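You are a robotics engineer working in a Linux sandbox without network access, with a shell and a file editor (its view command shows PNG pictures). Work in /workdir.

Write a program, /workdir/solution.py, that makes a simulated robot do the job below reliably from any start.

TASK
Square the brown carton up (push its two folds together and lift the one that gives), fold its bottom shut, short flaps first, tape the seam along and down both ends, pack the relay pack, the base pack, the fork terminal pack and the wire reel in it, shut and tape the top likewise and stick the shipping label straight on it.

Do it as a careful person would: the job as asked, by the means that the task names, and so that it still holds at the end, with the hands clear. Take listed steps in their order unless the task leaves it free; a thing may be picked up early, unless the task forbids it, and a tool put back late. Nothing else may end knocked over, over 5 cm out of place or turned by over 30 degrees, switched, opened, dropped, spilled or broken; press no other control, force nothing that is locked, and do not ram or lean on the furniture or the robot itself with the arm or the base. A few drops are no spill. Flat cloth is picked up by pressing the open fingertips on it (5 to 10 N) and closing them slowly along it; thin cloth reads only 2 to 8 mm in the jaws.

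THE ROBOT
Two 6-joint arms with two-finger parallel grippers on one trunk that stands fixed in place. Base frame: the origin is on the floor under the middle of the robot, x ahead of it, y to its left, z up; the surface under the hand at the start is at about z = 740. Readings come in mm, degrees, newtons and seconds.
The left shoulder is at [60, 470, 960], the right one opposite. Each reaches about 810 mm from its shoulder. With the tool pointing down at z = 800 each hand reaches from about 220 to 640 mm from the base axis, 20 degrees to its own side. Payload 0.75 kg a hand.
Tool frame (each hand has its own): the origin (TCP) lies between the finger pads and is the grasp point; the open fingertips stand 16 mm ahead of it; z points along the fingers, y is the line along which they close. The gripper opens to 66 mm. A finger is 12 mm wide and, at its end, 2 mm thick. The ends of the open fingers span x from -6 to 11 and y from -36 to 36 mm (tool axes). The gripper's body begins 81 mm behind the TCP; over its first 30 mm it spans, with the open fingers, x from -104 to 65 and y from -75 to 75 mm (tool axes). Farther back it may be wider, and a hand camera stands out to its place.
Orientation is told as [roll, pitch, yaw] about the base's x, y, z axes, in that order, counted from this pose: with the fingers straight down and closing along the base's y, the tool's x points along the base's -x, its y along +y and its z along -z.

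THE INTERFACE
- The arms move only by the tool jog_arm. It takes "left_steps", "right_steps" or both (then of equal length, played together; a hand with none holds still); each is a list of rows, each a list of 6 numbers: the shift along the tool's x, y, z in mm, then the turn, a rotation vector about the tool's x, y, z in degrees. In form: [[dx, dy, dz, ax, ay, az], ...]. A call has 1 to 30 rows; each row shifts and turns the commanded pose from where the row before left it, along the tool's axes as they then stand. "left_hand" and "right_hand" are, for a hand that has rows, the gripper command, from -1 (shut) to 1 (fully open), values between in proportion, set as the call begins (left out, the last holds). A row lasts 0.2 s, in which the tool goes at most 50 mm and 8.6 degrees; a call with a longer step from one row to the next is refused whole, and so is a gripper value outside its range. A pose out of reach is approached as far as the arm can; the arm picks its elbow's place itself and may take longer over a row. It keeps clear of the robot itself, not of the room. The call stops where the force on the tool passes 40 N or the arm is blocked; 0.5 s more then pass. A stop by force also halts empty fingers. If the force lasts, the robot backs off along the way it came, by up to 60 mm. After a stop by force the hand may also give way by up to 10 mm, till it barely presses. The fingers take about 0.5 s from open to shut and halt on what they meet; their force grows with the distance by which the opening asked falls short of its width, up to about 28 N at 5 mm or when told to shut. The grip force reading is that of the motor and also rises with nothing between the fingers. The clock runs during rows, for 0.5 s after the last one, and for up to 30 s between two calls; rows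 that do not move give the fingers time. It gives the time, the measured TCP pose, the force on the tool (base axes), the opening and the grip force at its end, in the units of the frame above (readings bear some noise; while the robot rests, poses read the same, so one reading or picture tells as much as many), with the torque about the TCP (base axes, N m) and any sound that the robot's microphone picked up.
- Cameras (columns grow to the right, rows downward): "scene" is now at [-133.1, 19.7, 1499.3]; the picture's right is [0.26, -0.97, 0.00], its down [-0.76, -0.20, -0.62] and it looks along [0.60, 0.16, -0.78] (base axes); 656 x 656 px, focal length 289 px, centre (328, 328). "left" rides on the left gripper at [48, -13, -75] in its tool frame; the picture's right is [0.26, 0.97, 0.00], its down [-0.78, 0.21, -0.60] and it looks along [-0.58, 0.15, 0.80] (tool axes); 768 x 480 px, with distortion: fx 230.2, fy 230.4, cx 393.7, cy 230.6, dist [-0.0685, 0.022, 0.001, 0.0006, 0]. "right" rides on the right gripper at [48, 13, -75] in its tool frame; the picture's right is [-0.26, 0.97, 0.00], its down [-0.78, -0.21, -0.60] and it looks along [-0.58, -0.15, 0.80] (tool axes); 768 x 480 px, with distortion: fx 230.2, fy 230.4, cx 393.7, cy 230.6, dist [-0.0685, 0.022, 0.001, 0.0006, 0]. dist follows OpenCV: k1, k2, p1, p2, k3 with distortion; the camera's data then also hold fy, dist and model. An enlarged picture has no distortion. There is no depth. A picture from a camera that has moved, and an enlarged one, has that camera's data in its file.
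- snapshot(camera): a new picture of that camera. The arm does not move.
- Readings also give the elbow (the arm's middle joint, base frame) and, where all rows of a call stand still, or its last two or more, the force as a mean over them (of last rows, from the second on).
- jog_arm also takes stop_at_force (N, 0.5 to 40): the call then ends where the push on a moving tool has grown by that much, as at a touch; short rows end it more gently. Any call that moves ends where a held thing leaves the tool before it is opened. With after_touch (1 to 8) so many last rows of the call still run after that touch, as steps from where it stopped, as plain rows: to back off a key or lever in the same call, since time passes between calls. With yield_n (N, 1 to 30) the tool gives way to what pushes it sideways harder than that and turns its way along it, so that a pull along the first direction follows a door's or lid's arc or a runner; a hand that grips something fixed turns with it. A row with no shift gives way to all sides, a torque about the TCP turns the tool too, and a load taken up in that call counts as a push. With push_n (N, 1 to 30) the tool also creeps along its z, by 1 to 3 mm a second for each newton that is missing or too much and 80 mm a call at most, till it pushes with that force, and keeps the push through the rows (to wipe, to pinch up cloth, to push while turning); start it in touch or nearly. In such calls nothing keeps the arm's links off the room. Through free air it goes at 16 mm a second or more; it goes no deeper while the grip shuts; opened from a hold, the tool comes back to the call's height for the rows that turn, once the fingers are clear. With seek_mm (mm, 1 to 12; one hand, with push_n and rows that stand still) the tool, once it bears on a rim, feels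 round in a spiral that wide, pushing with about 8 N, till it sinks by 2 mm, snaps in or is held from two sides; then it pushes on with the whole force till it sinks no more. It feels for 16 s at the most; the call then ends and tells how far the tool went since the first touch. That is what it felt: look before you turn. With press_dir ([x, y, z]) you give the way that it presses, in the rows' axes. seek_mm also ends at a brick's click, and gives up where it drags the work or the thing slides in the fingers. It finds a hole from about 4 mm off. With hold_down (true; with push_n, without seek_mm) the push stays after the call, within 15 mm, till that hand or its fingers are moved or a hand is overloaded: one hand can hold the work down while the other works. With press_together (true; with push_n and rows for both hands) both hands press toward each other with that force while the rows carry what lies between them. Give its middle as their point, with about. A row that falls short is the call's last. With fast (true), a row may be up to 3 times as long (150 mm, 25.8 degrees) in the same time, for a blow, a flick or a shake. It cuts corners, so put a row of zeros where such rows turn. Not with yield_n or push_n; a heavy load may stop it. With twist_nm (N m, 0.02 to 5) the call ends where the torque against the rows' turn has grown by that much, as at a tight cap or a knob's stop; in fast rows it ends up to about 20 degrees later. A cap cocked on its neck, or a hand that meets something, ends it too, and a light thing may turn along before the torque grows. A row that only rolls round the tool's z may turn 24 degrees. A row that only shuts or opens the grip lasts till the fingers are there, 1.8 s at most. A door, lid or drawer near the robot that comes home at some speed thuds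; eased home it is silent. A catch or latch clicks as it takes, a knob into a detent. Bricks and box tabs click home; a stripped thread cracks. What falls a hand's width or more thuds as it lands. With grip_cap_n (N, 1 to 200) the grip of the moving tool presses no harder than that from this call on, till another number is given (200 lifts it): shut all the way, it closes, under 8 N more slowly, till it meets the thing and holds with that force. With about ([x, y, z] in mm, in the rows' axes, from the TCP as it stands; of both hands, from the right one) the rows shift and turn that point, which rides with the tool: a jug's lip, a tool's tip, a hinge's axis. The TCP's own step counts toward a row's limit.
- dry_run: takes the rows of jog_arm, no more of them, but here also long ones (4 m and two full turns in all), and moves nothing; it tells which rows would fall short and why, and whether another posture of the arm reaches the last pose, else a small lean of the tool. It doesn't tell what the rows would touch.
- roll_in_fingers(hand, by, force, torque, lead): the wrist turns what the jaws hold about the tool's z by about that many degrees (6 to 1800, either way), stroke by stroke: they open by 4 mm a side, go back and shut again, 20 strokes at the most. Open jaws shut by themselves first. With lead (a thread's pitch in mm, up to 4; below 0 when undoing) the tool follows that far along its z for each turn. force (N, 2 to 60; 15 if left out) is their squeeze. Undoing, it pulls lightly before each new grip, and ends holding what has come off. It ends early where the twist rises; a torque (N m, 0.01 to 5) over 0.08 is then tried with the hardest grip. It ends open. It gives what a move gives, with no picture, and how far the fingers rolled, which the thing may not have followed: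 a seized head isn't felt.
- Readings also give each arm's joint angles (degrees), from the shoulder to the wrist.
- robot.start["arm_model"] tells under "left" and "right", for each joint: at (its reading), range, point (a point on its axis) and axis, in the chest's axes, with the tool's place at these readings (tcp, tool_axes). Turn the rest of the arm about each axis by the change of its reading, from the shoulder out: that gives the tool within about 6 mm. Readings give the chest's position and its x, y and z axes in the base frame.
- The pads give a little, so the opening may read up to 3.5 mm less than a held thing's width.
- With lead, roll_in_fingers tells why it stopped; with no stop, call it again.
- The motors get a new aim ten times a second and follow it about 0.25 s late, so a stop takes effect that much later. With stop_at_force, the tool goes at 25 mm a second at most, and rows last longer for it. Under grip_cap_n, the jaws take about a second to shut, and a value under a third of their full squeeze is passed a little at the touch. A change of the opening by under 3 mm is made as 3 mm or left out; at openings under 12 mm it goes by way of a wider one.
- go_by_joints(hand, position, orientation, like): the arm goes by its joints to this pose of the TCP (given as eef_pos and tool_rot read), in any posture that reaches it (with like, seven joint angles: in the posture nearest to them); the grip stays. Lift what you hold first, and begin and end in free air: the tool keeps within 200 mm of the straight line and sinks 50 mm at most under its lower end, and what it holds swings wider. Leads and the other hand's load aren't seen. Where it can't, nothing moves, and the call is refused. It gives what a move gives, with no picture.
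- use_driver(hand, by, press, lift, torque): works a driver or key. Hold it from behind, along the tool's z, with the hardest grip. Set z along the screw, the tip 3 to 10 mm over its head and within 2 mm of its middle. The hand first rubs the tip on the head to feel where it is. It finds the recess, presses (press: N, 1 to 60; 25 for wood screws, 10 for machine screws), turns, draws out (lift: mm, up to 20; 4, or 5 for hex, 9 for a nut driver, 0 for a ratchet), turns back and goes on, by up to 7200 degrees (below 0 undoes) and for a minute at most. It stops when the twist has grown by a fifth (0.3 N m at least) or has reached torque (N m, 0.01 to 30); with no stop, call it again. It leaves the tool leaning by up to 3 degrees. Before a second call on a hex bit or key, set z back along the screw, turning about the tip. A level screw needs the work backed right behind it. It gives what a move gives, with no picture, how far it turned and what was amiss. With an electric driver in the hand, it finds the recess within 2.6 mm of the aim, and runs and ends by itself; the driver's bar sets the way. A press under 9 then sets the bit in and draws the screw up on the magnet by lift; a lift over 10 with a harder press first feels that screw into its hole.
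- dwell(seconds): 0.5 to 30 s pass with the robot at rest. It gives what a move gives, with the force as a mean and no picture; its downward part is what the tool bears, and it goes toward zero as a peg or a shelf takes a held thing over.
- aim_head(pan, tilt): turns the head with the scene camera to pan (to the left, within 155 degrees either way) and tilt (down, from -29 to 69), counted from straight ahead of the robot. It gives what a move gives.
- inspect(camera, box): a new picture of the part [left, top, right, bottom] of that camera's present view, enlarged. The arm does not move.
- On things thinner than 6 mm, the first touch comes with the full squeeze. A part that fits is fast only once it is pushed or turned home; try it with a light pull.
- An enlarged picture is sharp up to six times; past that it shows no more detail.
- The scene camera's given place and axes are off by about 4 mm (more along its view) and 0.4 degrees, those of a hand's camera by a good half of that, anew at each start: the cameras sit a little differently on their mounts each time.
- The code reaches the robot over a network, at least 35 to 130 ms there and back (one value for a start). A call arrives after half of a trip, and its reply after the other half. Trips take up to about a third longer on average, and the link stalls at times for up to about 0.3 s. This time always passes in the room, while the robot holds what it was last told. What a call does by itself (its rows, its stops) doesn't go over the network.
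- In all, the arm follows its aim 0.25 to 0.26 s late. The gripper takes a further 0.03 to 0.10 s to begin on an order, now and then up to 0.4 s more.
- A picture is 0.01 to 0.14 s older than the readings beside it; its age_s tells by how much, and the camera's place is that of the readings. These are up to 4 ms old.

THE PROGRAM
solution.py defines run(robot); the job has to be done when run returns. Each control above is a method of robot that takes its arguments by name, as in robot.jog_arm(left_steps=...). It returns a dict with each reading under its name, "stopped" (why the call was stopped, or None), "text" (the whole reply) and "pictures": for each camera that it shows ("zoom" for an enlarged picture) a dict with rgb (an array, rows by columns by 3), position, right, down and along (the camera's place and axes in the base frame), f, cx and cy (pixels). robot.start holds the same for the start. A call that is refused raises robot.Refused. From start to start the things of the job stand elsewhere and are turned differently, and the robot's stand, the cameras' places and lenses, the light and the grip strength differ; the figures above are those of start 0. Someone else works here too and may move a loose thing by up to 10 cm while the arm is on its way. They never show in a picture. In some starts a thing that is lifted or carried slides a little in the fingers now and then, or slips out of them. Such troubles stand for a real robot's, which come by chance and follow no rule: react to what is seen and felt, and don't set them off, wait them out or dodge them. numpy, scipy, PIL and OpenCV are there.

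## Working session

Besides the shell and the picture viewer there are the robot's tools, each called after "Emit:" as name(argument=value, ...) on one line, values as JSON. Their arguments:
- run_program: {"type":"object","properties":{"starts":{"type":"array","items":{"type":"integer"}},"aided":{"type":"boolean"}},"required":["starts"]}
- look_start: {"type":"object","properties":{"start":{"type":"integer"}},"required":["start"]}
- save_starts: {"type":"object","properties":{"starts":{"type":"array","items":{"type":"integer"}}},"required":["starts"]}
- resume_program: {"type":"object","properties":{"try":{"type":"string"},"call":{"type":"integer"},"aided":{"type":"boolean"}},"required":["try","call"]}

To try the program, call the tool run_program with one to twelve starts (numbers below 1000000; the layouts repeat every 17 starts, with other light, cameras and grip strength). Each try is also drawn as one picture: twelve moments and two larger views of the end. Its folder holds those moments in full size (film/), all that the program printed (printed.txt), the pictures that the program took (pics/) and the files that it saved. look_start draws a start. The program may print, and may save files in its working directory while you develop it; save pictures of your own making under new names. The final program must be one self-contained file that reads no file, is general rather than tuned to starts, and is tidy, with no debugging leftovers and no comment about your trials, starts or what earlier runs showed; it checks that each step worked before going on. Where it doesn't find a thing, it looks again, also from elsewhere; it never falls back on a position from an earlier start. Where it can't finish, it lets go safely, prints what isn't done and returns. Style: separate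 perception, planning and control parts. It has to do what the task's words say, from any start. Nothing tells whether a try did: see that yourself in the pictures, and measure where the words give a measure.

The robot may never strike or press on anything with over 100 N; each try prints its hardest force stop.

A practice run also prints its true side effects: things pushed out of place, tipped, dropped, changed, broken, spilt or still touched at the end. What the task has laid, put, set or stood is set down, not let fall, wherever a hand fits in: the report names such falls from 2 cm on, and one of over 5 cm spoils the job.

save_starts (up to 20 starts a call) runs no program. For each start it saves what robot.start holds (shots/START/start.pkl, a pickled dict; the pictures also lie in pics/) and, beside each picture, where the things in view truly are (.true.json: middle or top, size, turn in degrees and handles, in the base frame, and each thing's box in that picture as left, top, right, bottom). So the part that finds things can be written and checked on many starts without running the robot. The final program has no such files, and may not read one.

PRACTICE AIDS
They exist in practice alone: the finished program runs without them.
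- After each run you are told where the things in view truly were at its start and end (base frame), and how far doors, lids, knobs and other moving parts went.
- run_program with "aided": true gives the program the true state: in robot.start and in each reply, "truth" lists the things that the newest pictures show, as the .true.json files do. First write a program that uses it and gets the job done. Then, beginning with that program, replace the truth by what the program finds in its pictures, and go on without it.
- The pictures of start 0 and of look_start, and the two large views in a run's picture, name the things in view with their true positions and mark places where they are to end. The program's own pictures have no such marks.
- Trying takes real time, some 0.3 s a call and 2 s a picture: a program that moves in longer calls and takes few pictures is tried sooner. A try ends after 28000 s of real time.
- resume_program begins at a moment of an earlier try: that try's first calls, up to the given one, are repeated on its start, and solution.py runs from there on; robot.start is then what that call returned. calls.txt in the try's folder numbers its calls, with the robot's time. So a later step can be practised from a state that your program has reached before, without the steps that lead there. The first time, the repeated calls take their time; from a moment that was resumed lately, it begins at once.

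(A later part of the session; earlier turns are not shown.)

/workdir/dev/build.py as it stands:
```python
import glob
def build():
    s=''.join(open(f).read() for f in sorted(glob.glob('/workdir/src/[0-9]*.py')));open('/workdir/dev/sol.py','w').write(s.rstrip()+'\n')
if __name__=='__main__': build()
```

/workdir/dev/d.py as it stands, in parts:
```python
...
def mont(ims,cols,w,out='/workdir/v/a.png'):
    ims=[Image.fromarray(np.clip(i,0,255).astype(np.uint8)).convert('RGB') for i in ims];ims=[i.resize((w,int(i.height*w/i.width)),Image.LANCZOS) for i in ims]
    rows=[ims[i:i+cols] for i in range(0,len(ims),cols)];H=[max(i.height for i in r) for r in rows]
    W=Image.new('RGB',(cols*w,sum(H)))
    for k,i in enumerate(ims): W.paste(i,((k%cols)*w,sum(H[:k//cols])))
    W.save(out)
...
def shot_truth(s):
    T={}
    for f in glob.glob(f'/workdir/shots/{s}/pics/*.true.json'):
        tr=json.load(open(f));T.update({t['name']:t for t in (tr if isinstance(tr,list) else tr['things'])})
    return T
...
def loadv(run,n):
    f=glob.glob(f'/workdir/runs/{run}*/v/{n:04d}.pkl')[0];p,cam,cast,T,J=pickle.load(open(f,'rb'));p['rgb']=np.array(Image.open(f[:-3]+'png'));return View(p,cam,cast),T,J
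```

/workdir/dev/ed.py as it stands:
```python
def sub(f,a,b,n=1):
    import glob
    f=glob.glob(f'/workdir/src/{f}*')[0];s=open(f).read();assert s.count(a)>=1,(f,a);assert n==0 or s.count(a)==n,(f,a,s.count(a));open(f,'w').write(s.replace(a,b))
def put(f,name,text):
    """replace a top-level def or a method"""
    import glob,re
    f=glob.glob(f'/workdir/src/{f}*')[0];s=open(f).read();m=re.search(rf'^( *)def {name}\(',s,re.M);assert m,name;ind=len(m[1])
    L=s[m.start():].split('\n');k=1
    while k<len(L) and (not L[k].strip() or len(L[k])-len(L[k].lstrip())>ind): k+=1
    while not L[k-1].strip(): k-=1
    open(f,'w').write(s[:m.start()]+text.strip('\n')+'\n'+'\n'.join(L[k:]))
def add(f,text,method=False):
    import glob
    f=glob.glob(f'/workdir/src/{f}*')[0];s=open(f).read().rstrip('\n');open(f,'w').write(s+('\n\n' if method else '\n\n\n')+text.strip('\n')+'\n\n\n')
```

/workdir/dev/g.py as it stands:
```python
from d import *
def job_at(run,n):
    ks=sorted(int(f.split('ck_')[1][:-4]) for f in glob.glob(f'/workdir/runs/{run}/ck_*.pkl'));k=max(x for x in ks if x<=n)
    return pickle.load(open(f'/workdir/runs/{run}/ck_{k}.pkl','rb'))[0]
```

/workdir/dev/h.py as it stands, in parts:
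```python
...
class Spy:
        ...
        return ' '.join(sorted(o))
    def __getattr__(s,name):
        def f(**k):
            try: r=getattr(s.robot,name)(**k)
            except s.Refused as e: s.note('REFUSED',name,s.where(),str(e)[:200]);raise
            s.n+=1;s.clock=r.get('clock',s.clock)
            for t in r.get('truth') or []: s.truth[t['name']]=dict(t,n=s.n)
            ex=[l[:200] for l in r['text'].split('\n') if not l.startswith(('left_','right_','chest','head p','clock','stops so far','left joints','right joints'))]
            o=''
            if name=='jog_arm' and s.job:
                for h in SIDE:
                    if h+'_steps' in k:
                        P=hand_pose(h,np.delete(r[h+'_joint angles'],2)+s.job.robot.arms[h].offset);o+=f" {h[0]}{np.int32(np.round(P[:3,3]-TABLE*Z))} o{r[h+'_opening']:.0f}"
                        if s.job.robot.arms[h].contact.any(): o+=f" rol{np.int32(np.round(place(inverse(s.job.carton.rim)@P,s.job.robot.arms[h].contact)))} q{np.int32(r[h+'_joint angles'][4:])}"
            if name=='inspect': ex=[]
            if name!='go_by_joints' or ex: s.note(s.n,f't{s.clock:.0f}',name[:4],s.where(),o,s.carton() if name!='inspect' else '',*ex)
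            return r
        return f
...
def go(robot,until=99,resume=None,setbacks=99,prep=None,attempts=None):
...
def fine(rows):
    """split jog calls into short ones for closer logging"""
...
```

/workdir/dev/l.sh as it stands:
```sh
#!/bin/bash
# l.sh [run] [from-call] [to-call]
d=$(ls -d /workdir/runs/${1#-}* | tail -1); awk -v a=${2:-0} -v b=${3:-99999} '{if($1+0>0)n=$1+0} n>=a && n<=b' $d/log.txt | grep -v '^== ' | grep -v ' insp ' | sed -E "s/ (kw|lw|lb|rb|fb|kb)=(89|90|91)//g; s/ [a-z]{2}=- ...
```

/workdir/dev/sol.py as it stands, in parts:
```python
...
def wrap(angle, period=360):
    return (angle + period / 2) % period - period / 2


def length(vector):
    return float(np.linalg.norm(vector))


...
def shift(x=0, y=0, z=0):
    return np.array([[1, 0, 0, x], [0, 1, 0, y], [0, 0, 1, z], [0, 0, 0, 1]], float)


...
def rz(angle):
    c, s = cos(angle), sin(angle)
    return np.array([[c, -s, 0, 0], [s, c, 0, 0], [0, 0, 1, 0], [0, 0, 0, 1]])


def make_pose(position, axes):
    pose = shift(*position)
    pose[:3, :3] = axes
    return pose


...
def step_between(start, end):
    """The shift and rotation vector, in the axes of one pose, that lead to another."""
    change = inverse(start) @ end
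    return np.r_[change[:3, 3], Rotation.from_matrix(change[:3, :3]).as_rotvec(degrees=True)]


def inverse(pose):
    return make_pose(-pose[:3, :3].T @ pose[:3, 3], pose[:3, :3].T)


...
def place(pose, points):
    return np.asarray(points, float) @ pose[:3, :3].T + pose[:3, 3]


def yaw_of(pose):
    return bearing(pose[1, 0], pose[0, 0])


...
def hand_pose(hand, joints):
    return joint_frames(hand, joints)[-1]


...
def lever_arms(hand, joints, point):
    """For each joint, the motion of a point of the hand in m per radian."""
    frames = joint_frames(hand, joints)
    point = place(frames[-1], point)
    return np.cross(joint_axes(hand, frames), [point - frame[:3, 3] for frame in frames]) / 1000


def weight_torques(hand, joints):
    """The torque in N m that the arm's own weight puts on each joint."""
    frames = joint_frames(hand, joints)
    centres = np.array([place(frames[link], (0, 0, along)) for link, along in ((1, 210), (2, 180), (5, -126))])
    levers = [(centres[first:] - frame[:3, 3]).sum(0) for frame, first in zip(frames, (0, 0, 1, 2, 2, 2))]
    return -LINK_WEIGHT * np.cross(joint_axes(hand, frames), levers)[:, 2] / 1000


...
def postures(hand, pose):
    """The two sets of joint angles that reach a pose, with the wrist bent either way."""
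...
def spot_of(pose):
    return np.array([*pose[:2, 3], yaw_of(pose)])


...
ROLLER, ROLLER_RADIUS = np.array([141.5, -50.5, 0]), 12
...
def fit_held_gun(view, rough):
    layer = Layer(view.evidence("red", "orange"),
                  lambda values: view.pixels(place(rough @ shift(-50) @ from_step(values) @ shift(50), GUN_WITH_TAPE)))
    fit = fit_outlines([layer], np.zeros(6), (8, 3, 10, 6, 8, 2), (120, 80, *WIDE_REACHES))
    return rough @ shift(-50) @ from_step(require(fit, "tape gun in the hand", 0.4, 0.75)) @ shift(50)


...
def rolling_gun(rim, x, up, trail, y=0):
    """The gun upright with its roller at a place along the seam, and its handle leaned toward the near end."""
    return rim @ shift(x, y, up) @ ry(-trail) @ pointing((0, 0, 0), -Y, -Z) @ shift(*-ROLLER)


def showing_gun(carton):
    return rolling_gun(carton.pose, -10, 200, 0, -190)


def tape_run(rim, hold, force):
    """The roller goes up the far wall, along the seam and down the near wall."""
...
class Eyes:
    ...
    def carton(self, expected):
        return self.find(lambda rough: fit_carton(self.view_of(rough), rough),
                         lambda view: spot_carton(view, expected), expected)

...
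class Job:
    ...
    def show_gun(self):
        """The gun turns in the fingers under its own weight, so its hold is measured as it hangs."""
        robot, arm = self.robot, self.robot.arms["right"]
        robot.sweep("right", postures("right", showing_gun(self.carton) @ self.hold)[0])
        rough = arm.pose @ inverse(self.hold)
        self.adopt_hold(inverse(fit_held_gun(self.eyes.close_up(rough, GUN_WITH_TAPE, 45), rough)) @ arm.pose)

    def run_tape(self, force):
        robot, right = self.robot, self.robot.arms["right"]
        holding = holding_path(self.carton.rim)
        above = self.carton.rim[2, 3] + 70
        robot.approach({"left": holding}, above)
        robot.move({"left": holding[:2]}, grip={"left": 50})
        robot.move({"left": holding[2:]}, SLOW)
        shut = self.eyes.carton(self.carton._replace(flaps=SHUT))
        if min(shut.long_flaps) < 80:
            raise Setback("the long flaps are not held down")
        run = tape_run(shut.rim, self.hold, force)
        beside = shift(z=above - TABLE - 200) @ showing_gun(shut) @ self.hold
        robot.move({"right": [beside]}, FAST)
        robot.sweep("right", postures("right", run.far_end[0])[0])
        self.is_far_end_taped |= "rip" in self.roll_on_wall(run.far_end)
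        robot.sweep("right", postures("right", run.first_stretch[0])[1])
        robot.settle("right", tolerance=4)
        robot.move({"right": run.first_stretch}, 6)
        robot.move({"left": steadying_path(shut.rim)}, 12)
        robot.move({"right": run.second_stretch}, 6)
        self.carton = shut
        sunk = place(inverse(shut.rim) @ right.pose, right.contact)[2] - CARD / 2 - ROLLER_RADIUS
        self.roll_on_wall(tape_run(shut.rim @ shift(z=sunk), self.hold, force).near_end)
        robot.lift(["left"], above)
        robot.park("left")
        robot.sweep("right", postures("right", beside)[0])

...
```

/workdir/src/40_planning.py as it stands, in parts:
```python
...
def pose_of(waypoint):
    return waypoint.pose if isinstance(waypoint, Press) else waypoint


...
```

View /workdir/v/a.png

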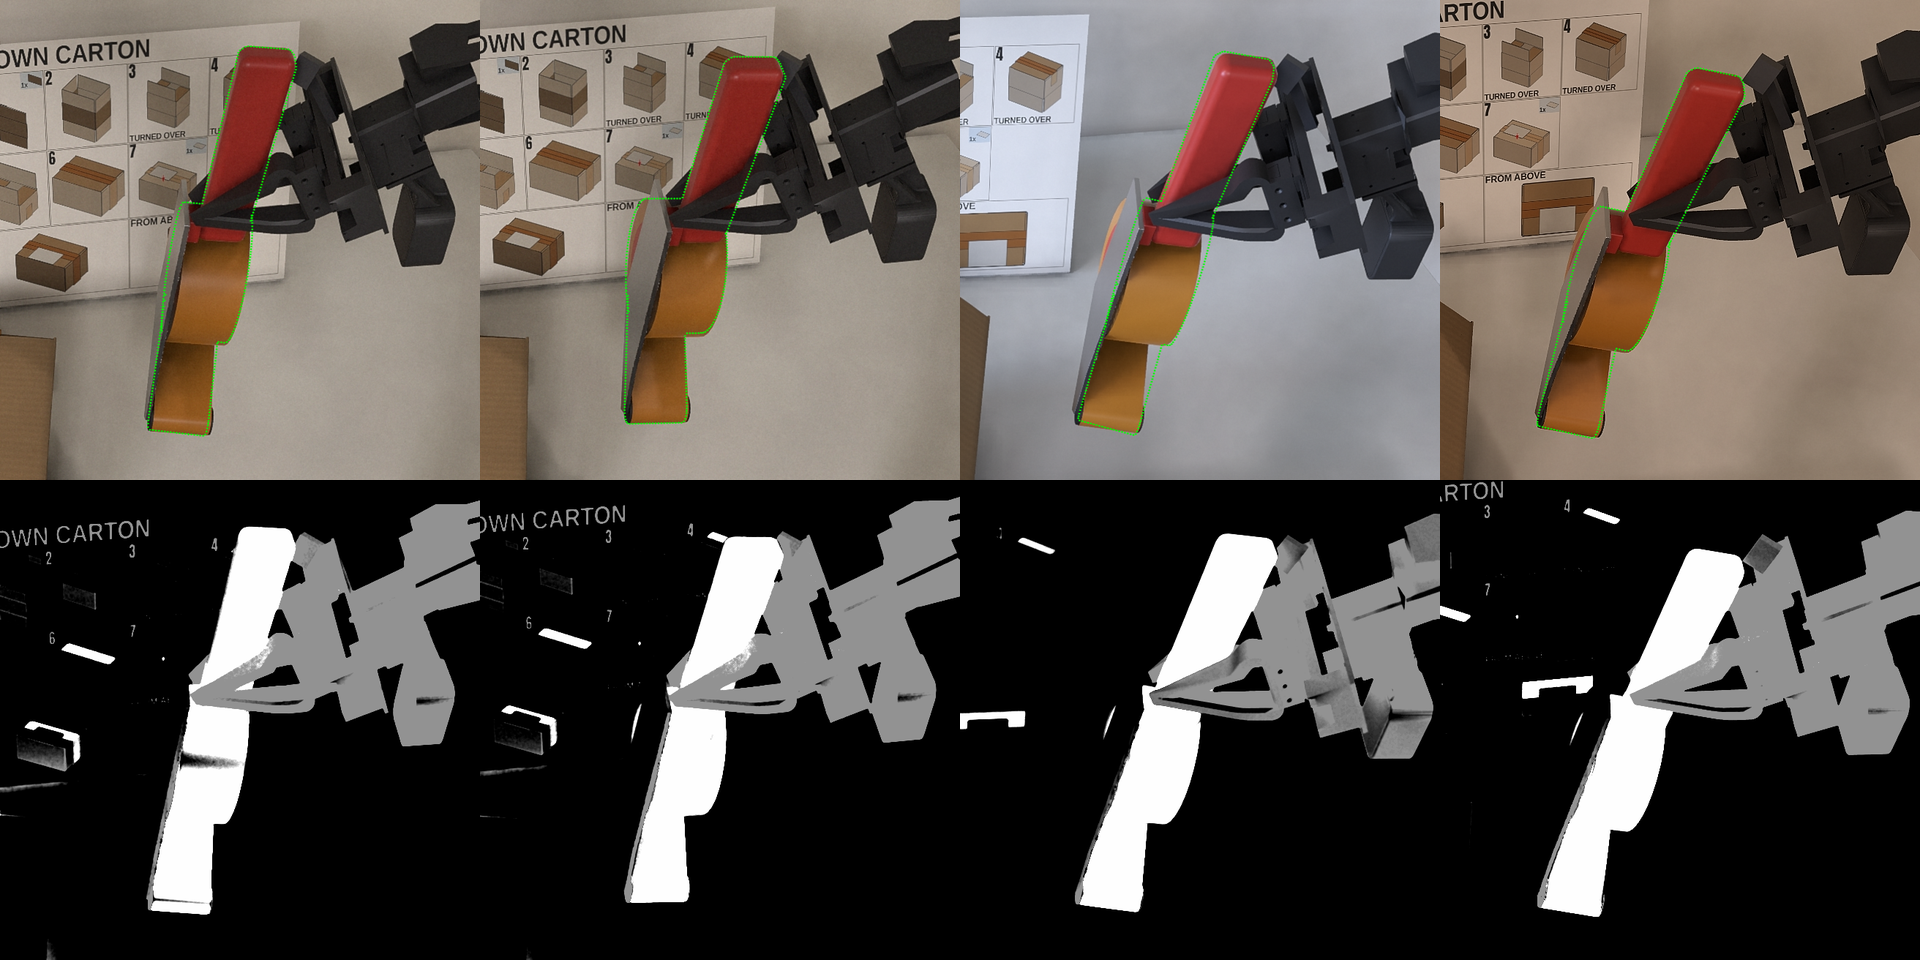

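```bash
cd /workdir; python3 - <<'E'
import sys,re;sys.path.insert(0,'dev')
from g import *
ims=[];ev=[]
for run in ('088_start10','095_start104','095_start105','095_start113','095_start118'):
  for n in [int(l.split()[0]) for l in open(f'runs/{run}/log.txt') if 'insp show_gun' in l]:
    view,T,J=loadv(run,n);rough=hand_pose('right',J['right'])@inverse(GUN_HANGING)
    o=[];sol.require=lambda f,*a,**k:(o.append(f),f.values)[1]
    P=fit_held_gun(view,rough);c=place(inverse(rough),view.camera[:3,3]);c2=place(inverse(P),view.camera[:3,3])
    print(run,n,c/length(c),round(np.degrees(np.arcsin(c2[2]/length(c2))),1),o[0].values,round(o[0].agreement,2),spot_of(job_at(run,n).carton.pose))
E
dev/l.sh 095_start104 269 379 | cut -c1-150 | grep -v "take_gun\|go_b" | head -90
```

```text
088_start10 236 [-0.62 -0.78 -0.07] -3.5 [3.39 0.95 0.93 0.9  0.46 0.72] 0.92 [367.8  -58.52 -21.67]
088_start10 451 [-0.62 -0.78 -0.08] -4.1 [ 6.17  0.59 -5.46  3.65  4.67  0.29] 0.96 [364.91 -59.14 -20.35]
095_start104 282 [-0.62 -0.78 -0.08] -2.3 [ 3.29  0.95  2.26  2.62 -0.23  0.75] 0.89 [364.06 -55.65 -21.27]
095_start104 329 [-0.62 -0.78 -0.08] -2.4 [ 2.41  1.06  2.03  2.92 -0.03  0.71] 0.9 [364.61 -53.84 -21.27]
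095_start104 379 [-0.58 -0.79 -0.17] -7.6 [ 3.01  1.32  2.34  2.7  -0.32  0.52] 0.75 [364.54 -54.87 -21.17]
095_start104 405 [-0.58 -0.8  -0.17] -6.8 [ 2.01  1.37  2.59  3.55 -0.28  0.5 ] 0.78 [388.69 -68.58 -14.2 ]
095_start104 456 [-0.59 -0.78 -0.2 ] -12.2 [ 2.39  1.18  2.13 -1.02 -0.67  0.75] 0.7 [388.73 -68.43 -14.13]
095_start104 483 [-0.6  -0.78 -0.2 ] -17.5 [ 3.61  1.68  0.92 -6.64  1.66  4.48] 0.64 [363.6  -63.42 -11.79]
095_start105 254 [-0.64 -0.77 -0.06] -2.3 [ 0.59  1.61  4.4   0.85 -1.16  0.34] 0.89 [368.03 -54.63 -22.68]
095_start105 469 [-0.61 -0.79 -0.09] -2.7 [ 0.78  1.65  8.55  1.69 -3.43  0.41] 0.95 [367.69 -60.05 -20.51]
095_start113 371 [-0.61 -0.76 -0.23] -5.2 [ 3.2   0.32  5.39 10.26 -0.78  0.8 ] 0.62 [ 324.27 -103.4   -16.41]
095_start113 400 [-0.61 -0.76 -0.23] -9.9 [6.32 0.94 2.9  4.9  0.86 0.62] 0.65 [ 324.23 -103.35  -16.4 ]
095_start113 426 [-0.61 -0.76 -0.22] -9.5 [5.36 1.12 2.53 5.41 1.29 0.67] 0.65 [ 324.24 -103.36  -16.4 ]
095_start118 380 [-0.62 -0.75 -0.23] -10.0 [9.02 0.6  0.55 5.65 2.4  0.63] 0.64 [322.37 -90.22 -14.98]
095_start118 405 [-0.62 -0.75 -0.23] -11.4 [13.43 -0.07 -3.34  4.86  4.41  0.36] 0.68 [322.39 -90.23 -14.98]
095_start118 430 [-0.62 -0.75 -0.23] -3.5 [ 9.97 -0.95  2.43 13.85  1.8   0.59] 0.7 [322.39 -90.24 -14.97]
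095_start118 457 [-0.62 -0.75 -0.23] -8.5 [8.44 0.58 1.17 7.71 2.47 0.66] 0.62 [322.39 -90.23 -14.97]
   fit carton [364.1 -55.6 -21.3  88.   87.3  52.3  86.3  53.3] 0.78 0.92
   fit carton [364.1 -55.6 -21.3  88.1  87.3  52.2  86.3  53.4] 0.78 0.92
   fit tape gun [ 483.9 -623.4    9.4] 0.75 0.89
   fit tape gun [ 484.1 -623.1    9.6] 0.65 0.87
280 t594 jog_ show_gun:2049  r[ 313 -235  377] o22 rol[  35 -215   18] q[ 44  55 105] fb=53 kb=52 kw=88 lb=88 lw=88
281 t596 jog_ show_gun:2049  r[ 327 -221  383] o22 rol[  -9 -187   24] q[ 48  54 120] fb=53 kb=52 kw=88 lb=88 lw=88
   fit tape gun in the hand [ 3.3  0.9  2.3  2.6 -0.2  0.7] 0.56 0.89
284 t600 jog_ run_tape:2058  l[313 -66 235] o50 C[ 331 -121  866] y-21 t90 fb=53 kb=52 kw=88 lb=88 lw=88
285 t603 jog_ run_tape:2059  l[316 -52 188] o50 C[ 331 -119  866] y-21 t90 kb=88 kt=3 kw=88 lw=88
   fit carton [364.6 -53.8 -21.3  88.1  90.   89.5  90.   88.5] 0.73 0.95
287 t605 jog_ run_tape:2065  r[ 326 -217  434] o22 rol[ -10 -185   72] q[ 46  63 125] C[ 331 -119  866] y-21 t90 kb=88 kw=88 lw=88
288 t608 jog_ run_tape:2066  r[533 -95 410] o22 rol[138   5  48] q[ 42  62 132] C[ 331 -119  866] y-21 t90 kb=88 kw=88 lw=88
289 t612 jog_ roll_on_wall:2083  r[533 -95 318] o22 rol[139   4 -44] q[ 51  49 116] C[ 331 -119  866] y-21 t90 kb=88 kw=88 lw=88
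290 t613 jog_ roll_on_wall:2084  r[533 -95 316] o22 rol[139   3 -46] q[ 51  50 116] C[ 331 -119  866] y-21 t90 kb=88 kw=88 lw=88
291 t618 jog_ roll_on_wall:2086  l[324 -50 190] o49 r[526 -93 402] o22 rol[132   3  40] q[ 42  60 131] C[ 330 -118  867] y-21 t90 kw=88 lw=88 heard: r
292 t624 jog_ run_tape:2068  r[344 -22 343] o22 rol[112   2  45] q[ 94 -26  35] C[ 329 -118  867] y-21 t90 kw=88 lw=88
293 t625 jog_ run_tape:2069  r[344 -22 344] o22 rol[109   2  42] q[ 95 -27  35] C[ 329 -118  867] y-21 t90 kw=88 lw=88
294 t630 jog_ run_tape:2070  r[285  -1 309] o22 rol[40 -5  1] q[ 92 -38  47] C[ 331 -119  866] y-21 t90 kw=88 lw=88 heard: snap, rip, rip
295 t634 jog_ run_tape:2071  l[382  -8 188] o50 C[ 331 -119  866] y-21 t90 kw=88 lw=88 heard: rip
296 t640 jog_ run_tape:2072  r[144  56 309] o22 rol[-112   -1    0] q[102 -56  45] C[ 331 -119  866] y-21 t90 kw=88 lw=88 heard: rip, rip, rip
297 t643 jog_ roll_on_wall:2083  r[100  76 261] o22 rol[-133    4  -14] q[ 92 -65  48] C[ 331 -119  866] y-21 t90 kw=88 lw=88 heard: snap
298 t644 jog_ roll_on_wall:2084  r[101  74 257] o22 rol[-132    0  -19] q[ 93 -65  48] C[ 331 -119  866] y-21 t90 kw=88 lw=88
299 t651 jog_ roll_on_wall:2086  l[379 -10 188] o50 r[103  73 318] o22 rol[-135    1   35] q[ 99 -64  38] C[ 331 -120  866] y-21 t90 kw=88 lw=88 heard
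300 t651 jog_ roll_on_wall:2086  l[379 -10 188] o50 r[103  72 318] o22 rol[-135    0   34] q[ 99 -64  38] C[ 331 -120  866] y-21 t90 kw=88 lw=88
301 t653 jog_ run_tape:2076  l[379 -12 258] o50 C[ 331 -120  866] y-21 t90 kw=88 lw=88
304 t664 jog_ run_tape:2078  r[ 324 -215  432] o22 rol[ -18 -185   71] q[ 47  63 126] C[ 331 -120  866] y-21 t90 kw=88 lw=88 heard: snap
305 t665 jog_ tape:2019  r[ 325 -216  433] o22 rol[ -12 -186   71] q[ 46  63 125] C[ 331 -120  866] y-21 t90 kw=88 lw=88
306 t672 jog_ tape:2019  r[ 406 -563  209] o22 rol[ 398 -430  -35] q[ 11  64 -16] C[ 331 -120  866] y-21 t90
307 t674 jog_ tape:2019  r[ 443 -644  194] o22 rol[ 453 -459  -48] q[  6  65 -35] C[ 331 -120  866] y-21 t90
308 t676 jog_ tape:2019  r[ 443 -646  115] o22 rol[ 455 -461 -125] q[  7  51 -37] C[ 331 -120  866] y-21 t90
309 t680 jog_ tape:2019  r[ 445 -650   12] o22 rol[ 459 -464 -227] q[  9  34 -40] C[ 331 -120  866] y-21 t90
310 t681 jog_ tape:2019  r[ 443 -648    5] o22 C[ 331 -120  866] y-21 t90
311 t683 jog_ tape:2019  r[ 444 -649    5] o56 C[ 331 -120  866] y-21 t90
312 t685 jog_ tape:2019  r[ 435 -649   49] o56 C[ 331 -120  866] y-21 t90
313 t687 jog_ tape:2020  r[ 433 -647  149] o56 C[ 331 -120  866] y-21 t90
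   fit carton [364.6 -55.  -21.2  88.   90.   89.5  90.   87.8] 0.73 0.92
   fit tape gun [ 493.8 -624.4    8.7] 0.72 0.90
   fit tape gun [ 494.  -624.2    8.9] 0.64 0.88
327 t716 jog_ show_gun:2049  r[ 318 -230  379] o22 rol[  21 -207   19] q[ 45  55 109] kw=88 lw=88
328 t717 jog_ show_gun:2049  r[ 328 -221  382] o22 rol[  -9 -188   24] q[ 48  54 119] kw=88 lw=88
   fit tape gun in the hand [ 2.4  1.1  2.   2.9 -0.   0.7] 0.59 0.90
331 t721 jog_ run_tape:2058  l[314 -65 236] o50 C[ 331 -120  866] y-21 t90 kw=88 lw=88
332 t724 jog_ run_tape:2059  l[316 -51 189] o50 C[ 331 -120  866] y-21 t90 kw=88 lw=88
   fit carton [364.5 -54.9 -21.2  87.9  90.   90.1  90.   88.6] 0.65 0.89
334 t726 jog_ run_tape:2065  r[ 325 -218  433] o22 rol[ -10 -186   72] q[ 46  63 124] C[ 331 -120  866] y-21 t90 kw=88 lw=88
335 t730 jog_ run_tape:2066  r[533 -97 409] o22 rol[140   2  48] q[ 42  63 131] C[ 331 -120  866] y-21 t90 kw=88 lw=88
336 t733 jog_ roll_on_wall:2083  r[532 -96 316] o22 rol[139   2 -45] q[ 51  50 115] C[ 331 -120  866] y-21 t90 kw=88 lw=88
337 t738 jog_ roll_on_wall:2086  l[331 -45 189] o49 r[524 -94 405] o22 rol[131   1  44] q[ 42  61 130] C[ 325 -117  867] y-18 t90 kw=88 lw=88 heard: r
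338 t744 jog_ run_tape:2068  r[344 -25 342] o22 rol[112  -3  44] q[ 96 -26  32] C[ 325 -117  867] y-18 t90 kw=88 lw=88
339 t745 jog_ run_tape:2069  r[343 -23 342] o22 rol[108   1  41] q[ 95 -26  34] C[ 325 -117  867] y-18 t90 kw=88 lw=88
340 t750 jog_ run_tape:2070  r[282  -1 304] o23 rol[35 -5 -6] q[ 91 -37  48] C[ 321 -118  866] y-18 t90 kw=88 lw=88 heard: rip, rip
341 t754 jog_ run_tape:2071  l[386  -7 188] o50 C[ 322 -116  866] y-18 t90 kw=88 lw=88 heard: rip
342 t760 jog_ run_tape:2072  r[145  54 306] o23 rol[-113   -2   -4] q[102 -55  46] C[ 322 -116  866] y-18 t90 kw=88 lw=88 heard: rip, rip, rip, rip
343 t763 jog_ roll_on_wall:2083  r[ 96  76 268] o22 rol[-135   12   -2] q[ 90 -65  48] C[ 322 -116  866] y-18 t90 kw=88 lw=88
344 t764 jog_ roll_on_wall:2084  r[ 94  75 262] o23 rol[-138    7  -11] q[ 91 -65  48] C[ 322 -117  866] y-18 t90 kw=88 lw=88
345 t765 jog_ roll_on_wall:2084  r[ 92  73 259] o23 rol[-140    5  -14] q[ 92 -65  48] C[ 321 -118  866] y-18 t90 kw=88 lw=88
346 t766 jog_ roll_on_wall:2084  r[ 92  74 258] o23 rol[-140    4  -16] q[ 92 -65  48] C[ 321 -119  866] y-18 t90 kw=88 lw=88
347 t768 jog_ roll_on_wall:2084  r[ 92  74 257] o24 rol[-141    4  -17] q[ 92 -65  48] C[ 321 -120  866] y-18 t90 kw=88 lw=88
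348 t774 jog_ roll_on_wall:2086  l[379 -10 188] o50 r[120  65 292] o22 rol[-125  -11    2] q[102 -64  40] C[ 365 -137  866] y-14 t90 kw=88 lw=88 heard
349 t775 jog_ roll_on_wall:2086  l[379 -10 188] o50 r[120  65 293] o22 rol[-125  -11    3] q[102 -64  40] C[ 365 -137  866] y-14 t90 kw=88 lw=88
350 t777 jog_ run_tape:2076  l[380 -12 257] o50 C[ 365 -137  866] y-14 t90 kw=88 lw=88
353 t787 jog_ run_tape:2078  r[ 333 -218  430] o22 rol[ -24 -178   74] q[ 50  64 127] C[ 365 -137  866] y-14 t90 kw=88 lw=88 heard: snap
354 t789 jog_ tape:2019  r[ 328 -219  431] o22 rol[  -9 -186   71] q[ 46  63 124] C[ 365 -137  866] y-14 t90 kw=88 lw=88
355 t796 jog_ tape:2019  r[ 420 -582  205] o22 rol[ 414 -437  -40] q[  9  65 -19] C[ 365 -137  866] y-14 t90
356 t797 jog_ tape:2019  r[ 451 -644  195] o22 rol[ 459 -459  -47] q[  6  65 -33] C[ 365 -137  866] y-14 t90
357 t800 jog_ tape:2019  r[ 453 -647  117] o22 rol[ 463 -461 -124] q[  6  51 -35] C[ 365 -137  866] y-14 t90
358 t804 jog_ tape:2019  r[ 454 -650   10] o22 rol[ 465 -464 -231] q[  8  35 -38] C[ 365 -137  866] y-14 t90
359 t805 jog_ tape:2019  r[ 452 -649    4] o22 C[ 365 -137  866] y-14 t90
360 t806 jog_ tape:2019  r[ 452 -649    4] o56 C[ 365 -137  866] y-14 t90
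361 t808 jog_ tape:2019  r[ 443 -647   49] o56 C[ 365 -137  866] y-14 t90
362 t811 jog_ tape:2020  r[ 443 -647  150] o56 C[ 365 -137  866] y-14 t90
   fit carton [388.7 -68.6 -14.2  88.6  90.   90.2  90.   88.5] 0.68 0.85
   fit tape gun [ 504.1 -625.7    8.6] 0.73 0.90
   fit tape gun [ 504.3 -625.5    8.7] 0.64 0.88
377 t840 jog_ show_gun:2049  r[ 374 -238  382] o22 rol[  -7 -186   24] q[ 54  65 105] kw=88 lw=88
378 t841 jog_ show_gun:2049  r[ 374 -237  382] o22 rol[  -8 -186   24] q[ 54  65 105] kw=88 lw=88
   fit tape gun in the hand [ 3.   1.3  2.3  2.7 -0.3  0.5] 0.54 0.75
SETBACK the tape gun in the hand is not seen as expected
```

```bash
cd /workdir; for r in 095_start104 095_start105 088_start10; do echo $r; grep "heard" runs/$r/log.txt | sed -E 's/^([0-9]+) \S+ \S+ (\S+).*(heard.*)/\1 \2 \3/' | head -16; done; python3 - <<'E'
import sys,re;sys.path.insert(0,'dev')
from g import *
ims=[]
for run,n in (('095_start104',316),('095_start104',365),('095_start105',None)):
    if n is None: n=[int(l.split()[0]) for l in open(f'runs/{run}/log.txt') if 'insp tape:' in l][0]
    view,T,J=loadv(run,n);ims.append(view.rgb)
mont(ims,3,640)
E
```

```text
095_start104
291 roll_on_wall:2086 heard: rip
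294 run_tape:2070 heard: snap, rip, rip
295 run_tape:2071 heard: rip
296 run_tape:2072 heard: rip, rip, rip
297 roll_on_wall:2083 heard: snap
299 roll_on_wall:2086 heard: rip
304 run_tape:2078 heard: snap
337 roll_on_wall:2086 heard: rip
340 run_tape:2070 heard: rip, rip
341 run_tape:2071 heard: rip
342 run_tape:2072 heard: rip, rip, rip, rip
348 roll_on_wall:2086 heard: rip
353 run_tape:2078 heard: snap
414 roll_on_wall:2086 heard: rip, rip
417 run_tape:2070 heard: rip, rip
418 run_tape:2071 heard: rip
095_start105
264 roll_on_wall:2086 heard: rip, rip
267 run_tape:2070 heard: rip, rip
268 run_tape:2071 heard: rip
269 run_tape:2072 heard: rip, rip, rip, rip
273 roll_on_wall:2086 heard: rip
278 run_tape:2078 heard: snap
477 roll_on_wall:2086 heard: rip, snap, rip, rip
480 run_tape:2070 heard: rip, rip
482 run_tape:2072 heard: rip, rip, rip, rip
485 roll_on_wall:2086 heard: rip, rip
490 run_tape:2078 heard: snap
088_start10
244 roll_on_wall:2059 heard: rip, rip
247 run_tape:2043 heard: rip, rip
248 run_tape:2044 heard: rip
249 run_tape:2045 heard: rip, rip, rip, rip
252 roll_on_wall:2059 heard: rip, rip
257 run_tape:2051 heard: snap
460 roll_on_wall:2059 heard: rip, snap, rip, rip
464 run_tape:2043 heard: rip, rip
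465 run_tape:2044 heard: rip, rip
466 run_tape:2045 heard: rip, rip, rip, rip
468 roll_on_wall:2059 heard: rip, rip
473 run_tape:2051 heard: snap
```

View /workdir/v/a.png

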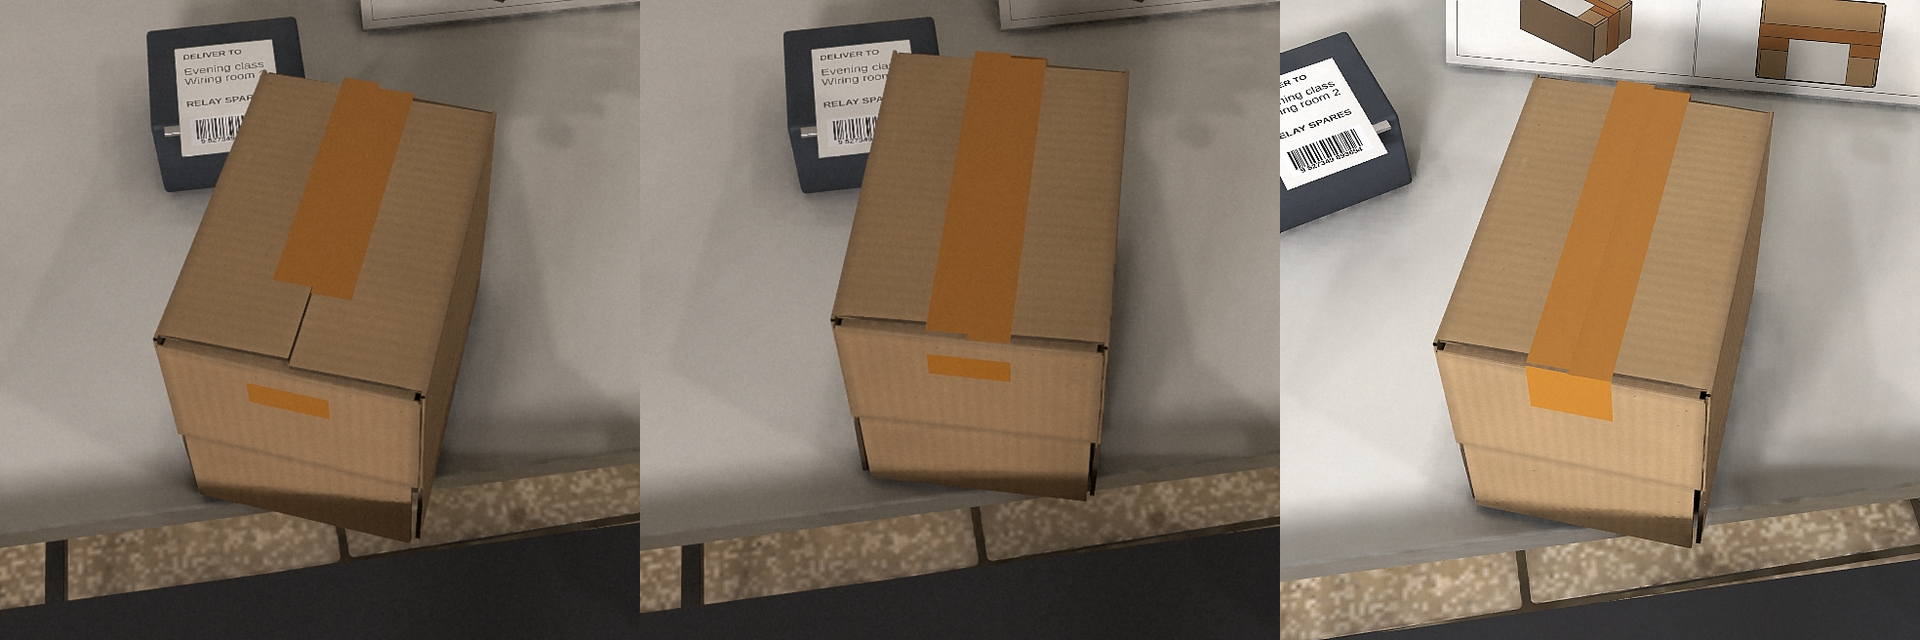

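```bash
cd /workdir
python3 - <<'E'
import sys,re;sys.path.insert(0,'dev')
from g import *
view,T,J=loadv('095_start104',282)
for k in T:
    if 'gun' in k or 'tape' in k: print(T[k])
job=job_at('095_start104',316)
run=tape_run(job.carton.rim,job.hold,4);c=place(inverse(job.hold),ROLLER)
for nm,P,b in (('far',run.far_end[3],0),('s1',run.first_stretch[2],1),('s2',run.second_stretch[0],1),('near',run.near_end[3],1)):
    q=postures('right',pose_of(P))[b];L=lever_arms('right',q,c);R=job.carton.rim[:3,:3]
    C=L.T@np.diag(np.radians(JOINT_YIELD))@L*1000
    print(nm,q);print(R.T@C@R);print('friction band',np.abs(R.T@L.T)@np.radians(FRICTION_LAG+LAG_PER_TORQUE*abs(weight_torques('right',q)))*1000)
E
cat src/40_planning.py | sed -n 1,140p
```

```text
{'name': 'red tape gun', 'centre': [331.0, -242.0, 1083.0], 'size': [307.0, 125.0, 58.0], 'yaw': 90.0, 'tilt': 91, 'foot_top_z': [929.0, 1237.0], 'handles': [[315.0, -237.0, 1177.0]], 'n': 282}
far [ 27.63  20.22  78.23  50.22  48.23 113.22]
[[10.38 -2.53 -0.63]
 [-2.53  3.83  1.9 ]
 [-0.63  1.9   2.67]]
friction band [ 6.2   4.72 10.23]
s1 [ 68.39   2.73 113.07  83.48 -27.23  44.65]
[[ 7.02 -2.79  2.85]
 [-2.79  2.89  0.85]
 [ 2.85  0.85  5.35]]
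friction band [3.05 4.37 9.57]
s2 [100.62  13.25  98.69 100.05 -56.77  40.46]
[[ 7.   -1.01  2.58]
 [-1.01  2.91  1.66]
 [ 2.58  1.66  5.41]]
friction band [4.42 3.34 8.16]
near [106.02  23.02  96.88  93.19 -64.89  44.13]
[[ 6.05 -1.14  1.96]
 [-1.14  3.15  1.67]
 [ 1.96  1.67  6.03]]
friction band [4.36 3.29 7.95]
# ----------------------------------------------------------------------------------------------
# Planning: motion
# ----------------------------------------------------------------------------------------------

Press = namedtuple("Press", "pose force")


def pose_of(waypoint):
    return waypoint.pose if isinstance(waypoint, Press) else waypoint


def force_of(waypoint):
    return np.asarray(waypoint.force, float) if isinstance(waypoint, Press) else np.zeros(3)


def lowest_point(pose):
    return place(pose, HAND_BODY)[:, 2].min()


def raised(pose, height):
    return shift(z=max(0, height - lowest_point(pose))) @ pose


def rows_needed(start, end, speed, turn):
    step = step_between(start, end)
    return max(1, math.ceil(length(step[:3]) / speed), math.ceil(length(step[3:]) / turn))


def padded(paths):
    most = max(map(len, paths.values()))
    return {hand: list(path) + [path[-1]] * (most - len(path)) for hand, path in paths.items()}


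def smoothed(tracks):
    """Splits rows in which a joint goes far, eases into the end and drops the starting point."""
    result = {hand: [] for hand in tracks}
    count = max(map(len, tracks.values()))
    for row in range(1, count):
        widest = max(np.abs(track[row][0] - track[row - 1][0]).max() for track in tracks.values())
        shares = np.linspace(0, 1, math.ceil(widest / 12 + 1e-6) + 1)
        if row == count - 1:
            shares = np.insert(shares, -1, 1 - 0.3 * shares[1])
        for hand, track in tracks.items():
            result[hand] += [tuple(before + (after - before) * share
                                   for before, after in zip(track[row - 1], track[row])) for share in shares[1:]]
    return result


def straight_tracks(starts, paths, speed):
    """Joint angles and forces, row by row, that take hands straight from waypoint to waypoint."""
    tracks = {hand: [start] for hand, start in starts.items()}
    for waypoints in zip(*padded(paths).values()):
        legs = {hand: (hand_pose(hand, tracks[hand][-1][0]), within_reach(hand, pose_of(waypoint)))
                for hand, waypoint in zip(paths, waypoints)}
        forces = {hand: (tracks[hand][-1][1], force_of(waypoint)) for hand, waypoint in zip(paths, waypoints)}
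        rows = max(*(rows_needed(*leg, speed, min(7, 2 + speed / 3)) for leg in legs.values()),
                   *(math.ceil(length(after - before) / 3) for before, after in forces.values()))
        for hand, share in itertools.product(paths, np.arange(1, rows + 1) / rows):
            joints = nearest_posture(hand, blend(*legs[hand], share), tracks[hand][-1][0])
            if joint_margin(joints) < min(5, joint_margin(starts[hand][0])):
                raise Setback(f"a joint of the {hand} arm would reach its end")
            tracks[hand].append((joints, forces[hand][0] * (1 - share) + forces[hand][1] * share))
    return smoothed(tracks)


def sweeping_track(hand, start, end, point):
    """The wrist's joints turn evenly, also through the stretched wrist, while a point of the hand goes straight."""
    ends = [place(hand_pose(hand, joints), point) for joints in (start, end)]
    rows = math.ceil(max(np.abs(end - start).max() / 5, length(ends[1] - ends[0]) / 25)) + 2
    track = []
    for joints, wanted in zip(np.linspace(start, end, rows), np.linspace(*ends, rows)):
        for _ in range(8):
            levers, miss = lever_arms(hand, joints, point)[:3], wanted - place(hand_pose(hand, joints), point)
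            joints[:3] += np.degrees(np.linalg.solve(levers @ levers.T + 0.002 * np.eye(3), levers @ miss / 1000))
        track.append((joints, np.zeros(3)))
    return smoothed({hand: track})


def split_long_rows(paths):
    """Divides rows that are longer than the robot allows, for all hands alike."""
    result = {hand: path[:1] for hand, path in paths.items()}
    for row in range(1, max(map(len, paths.values()))):
        parts = max(rows_needed(path[row - 1], path[row], 49, 8.5) for path in paths.values())
        for hand, path in paths.items():
            result[hand] += [blend(path[row - 1], path[row], (part + 1) / parts) for part in range(parts)]
    return result


def path_margin(hand, joints, path):
    """How near the joints come to their ends on a path that is begun in a posture."""
    margin = joint_margin(joints)
    for start, end in itertools.pairwise(map(pose_of, path)):
        rows = rows_needed(start, end, 30, 10)
        for row in range(rows):
            joints = nearest_posture(hand, blend(start, end, (row + 1) / rows), joints)
            margin = min(margin, joint_margin(joints))
    return margin


def best_posture(hand, path):
    return max(postures(hand, pose_of(path[0])), key=lambda joints: min(15, path_margin(hand, joints, path)))


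def route_by_parking(start, end):
    """A route that turns the wrist only in the parked place."""
    route = [start, np.r_[PARKED[:3], start[3:]], np.r_[PARKED[:3], end[3:]], end]
    return [joints for before, joints in itertools.pairwise(route) if length(joints - before) > 0.1]


def route_between(hand, start, end, above):
    """A route in the joints that keeps the hand up."""
    heights = [lowest_point(hand_pose(hand, joints)) for joints in np.linspace(start, end, 16)]
    if min(heights) > min(above, heights[0], heights[-1]) - 10 and start[4] * end[4] > 0 and abs(end - start)[3] < 130:
        return [end]
    return route_by_parking(start, end)


def viewing_postures(hand, mount, target, count):
    """Postures, as unlike each other as may be, in which a hand's camera sees a point past the fingers."""
    sight = mount[:3, :3] @ (0, -sin(20), cos(20))
    eye = inverse(pointing(mount[:3, 3], sight, X))
    options = []
    for x, y, z, roll in itertools.product((220, 330, 440), (20, 170, 320), (1000, 1130), range(0, 360, 30)):
        position = np.array([x, y * SIDE[hand], z])
        pose = pointing(position, target - position, -X) @ rz(roll) @ eye
        body = place(pose, HAND_BODY)
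        if 10 < spare_reach(hand, pose) < 300 and body[:, 2].min() > 900 and body[:, 0].max() < 540:
            options += [joints for joints in postures(hand, pose)
                        if joint_margin(joints) > 15 and abs(joints[4]) > 20 and 290 < length(target - position) < 620]
    chosen = [min(options, key=lambda joints: length(joints - PARKED))]
    weights = np.array([3, 2, 2, 1, 1, 1])
    while len(chosen) < count:
        chosen.append(max(options, key=lambda joints: min(length((joints - other) * weights) for other in chosen)))
    return sorted(chosen, key=lambda joints: (joints[4] < 0, joints[3]))
```

```bash
cd /workdir; python3 - <<'E'
import sys;sys.path.insert(0,'dev')
from ed import *
from d import *
for s in (100,101,102,103):
    t=shot_truth(s)['red tape gun'];print(t['yaw'],place(inverse(shift(*t['centre'])@rz(t['yaw'])),np.array(t['handles'][0])))
s=open('dev/h.py').read()
s=s.replace('''    def __getattr__(s,name):
        def f(**k):''','''    def roller(s,P):
        t=s.truth.get('red tape gun');c=[v for k,v in s.truth.items() if k.startswith('brown carton') and 'centre' in v]
        if not t or t['n']!=s.n or not c: return ''
        G=P@inverse(s.job.hold);d=np.array(t['handles'][0])-t['centre'];R=Rotation.align_vectors([d/length(d),G[:3,2]],[np.array([-93.5,-15.5,0])/94.8,Z],weights=[100,1])[0].as_matrix()
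        T=make_pose(t['centre'],R);rim=s.job.carton.rim;c=c[0];W=shift(*c['centre'])@rz(yaw_of(rim)+wrap(c['yaw']-yaw_of(rim),180))
        rim=min((W@shift(0,k*76.5,50.7) for k in (1,-1)),key=lambda r:length(r[:3,3]-rim[:3,3]))
        return f" TRUE{np.int32(np.round(place(inverse(rim)@T,ROLLER)))} d{np.int32(np.round(step_between(G,T)[4:]))}"
    def __getattr__(s,name):
        def f(**k):''').replace('''q{np.int32(r[h+'_joint angles'][4:])}"''','''q{np.int32(r[h+'_joint angles'][4:])}"+s.roller(P)''')
open('dev/h.py','w').write(s)
sub('46','''def showing_gun(carton):
    return rolling_gun(carton.pose, -10, 200, 0, -190)
''','''def gun_beside(carton):
    return rolling_gun(carton.pose, -10, 200, 0, -190)


def showing_gun(carton, camera):
    """The gun hangs beside the carton, turned so that its side plate does not hide the tape from the camera."""
    roller = place(gun_beside(carton), ROLLER)
    ahead, left, _ = roller - camera[:3, 3]
    return rolling_gun(shift(*roller) @ rz(math.degrees(math.atan2(left, ahead)) + 3), 0, 0, 0)
''')
sub('60','showing_gun(self.carton) @','showing_gun(self.carton, robot.mounts["scene"]) @')
sub('60','showing_gun(shut)','gun_beside(shut)')
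E
python3 dev/build.py; grep -h "== checkpoint" runs/095_start105/log.txt | awk '$4==8||$4==18' | tr '\n' ' '; grep -h "== checkpoint" runs/095_start113/log.txt | awk '$4==8'| tr '\n' ' ';  grep -h "== checkpoint" runs/095_start118/log.txt | awk '$4==8'| tr '\n' ' '; cat solution.py
cat > solution.py <<'E'
import sys;sys.path.insert(0,'/workdir/dev')
import h
def run(robot): h.go(robot,until=8,resume=('095_start104',269),attempts=1,prep=h.fine(4))
E
```

```text
10.0 [-93.38 -17.04   0.  ]
== checkpoint 241 8 == checkpoint 241 8 == checkpoint 288 8 == checkpoint 456 18 == checkpoint 456 18 == checkpoint 500 18 == checkpoint 358 8 == checkpoint 358 8 == checkpoint 383 8 == checkpoint 412 8 == checkpoint 367 8 == checkpoint 367 8 == checkpoint 392 8 == checkpoint 417 8 == checkpoint 442 8 import sys; sys.path.insert(0,'/workdir/dev'); import h
def run(robot): h.go(robot, setbacks=3)Traceback (most recent call last):
  File "<stdin>", line 5, in <module>
KeyError: 'red tape gun'
```

Emit:
resume_program(try="095_start104", call=269, aided=true)

```text
start 104: the program ran to its end; ended at 744 s after 136 calls; force stops 0; side effects: none; picture: runs/096_start104/film.png
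truly, at the start (base frame, mm): brown carton middle [450.0, -225.0, 742.0], turned -90.0 degrees; relay pack middle [348.0, -65.0, 759.0], turned -176.0 degrees; brown carton inside top [405.0, -225.0, 818.0], turned -90.0 degrees; base pack middle [324.0, 39.0, 757.0], turned 8.0 degrees; fork terminal pack middle [480.0, 166.0, 755.0], turned 121.0 degrees; wire reel middle [430.0, 78.0, 758.0], turned 77.0 degrees; shipping label middle [580.0, 10.0, 815.0], turned -90.0 degrees; brown carton left bottom flap middle [365.0, -190.0, 748.0], turned to 0.0 degrees (shut 90.0, open 0.0); brown carton front bottom flap middle [361.0, -225.0, 742.0], turned to 0.0 degrees (shut 90.0, open 0.0); brown carton left wall middle [450.0, -190.0, 748.0], turned to 2.0 degrees (shut 90.0, open 0.0); brown carton back bottom flap middle [361.0, -375.0, 751.0], turned to 0.0 degrees (shut 90.0, open 0.0); brown carton back wall middle [450.0, -375.0, 751.0], turned to 178.0 degrees (shut 90.0, open 0.0); label feeder middle [606.0, 10.0, 777.0], turned -90.0 degrees; brown carton left top flap middle [535.0, -190.0, 748.0], turned to 0.0 degrees (shut 90.0, open 0.0); brown carton front top flap middle [539.0, -225.0, 742.0], turned to 0.0 degrees (shut 90.0, open 0.0); brown carton back top flap middle [539.0, -375.0, 751.0], turned to 0.0 degrees (shut 90.0, open 0.0)
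truly, at the end (base frame, mm): brown carton middle [333.0, -123.0, 866.0], turned -21.0 degrees; relay pack middle [551.0, 284.0, 759.0], turned -89.0 degrees; brown carton inside top [360.0, -51.0, 911.0], turned -21.0 degrees; base pack middle [463.0, 278.0, 757.0], turned 91.0 degrees; fork terminal pack middle [312.0, 282.0, 755.0], turned 91.0 degrees; wire reel middle [386.0, 276.0, 758.0], turned 77.0 degrees; shipping label middle [580.0, 10.0, 815.0], turned -90.0 degrees; red tape gun middle [485.0, -617.0, 769.0], turned 9.0 degrees
truly, parts that move: brown carton left bottom flap turns from 90 (shut) to 0 (open) degrees: 0 at the start, 0 to 151.5 on the way, 92 at the end; brown carton front bottom flap turns from 90 (shut) to 0 (open) degrees: 0 at the start, -1.4 to 90.4 on the way, 90.3 at the end; brown carton left wall turns from 90 (shut) to 0 (open) degrees: 2 at the start, 2 to 135 on the way, 88 at the end; brown carton back bottom flap turns from 90 (shut) to 0 (open) degrees: 0 at the start, -1.5 to 90.4 on the way, 90.3 at the end; brown carton back wall turns from 90 (shut) to 0 (open) degrees: 178 at the start, 45 to 178 on the way, 92 at the end; brown carton left top flap turns from 90 (shut) to 0 (open) degrees: 0 at the start, 0 to 2.6 on the way, 1.3 at the end; brown carton front top flap turns from 90 (shut) to 0 (open) degrees: 0 at the start, -1.5 to 3.1 on the way, 0 at the end; brown carton back top flap turns from 90 (shut) to 0 (open) degrees: 0 at the start, -0.3 to 5.6 on the way, 1.9 at the end
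GAVE UP taping the bottom it did not come out right
8:269, end 405 187s
```

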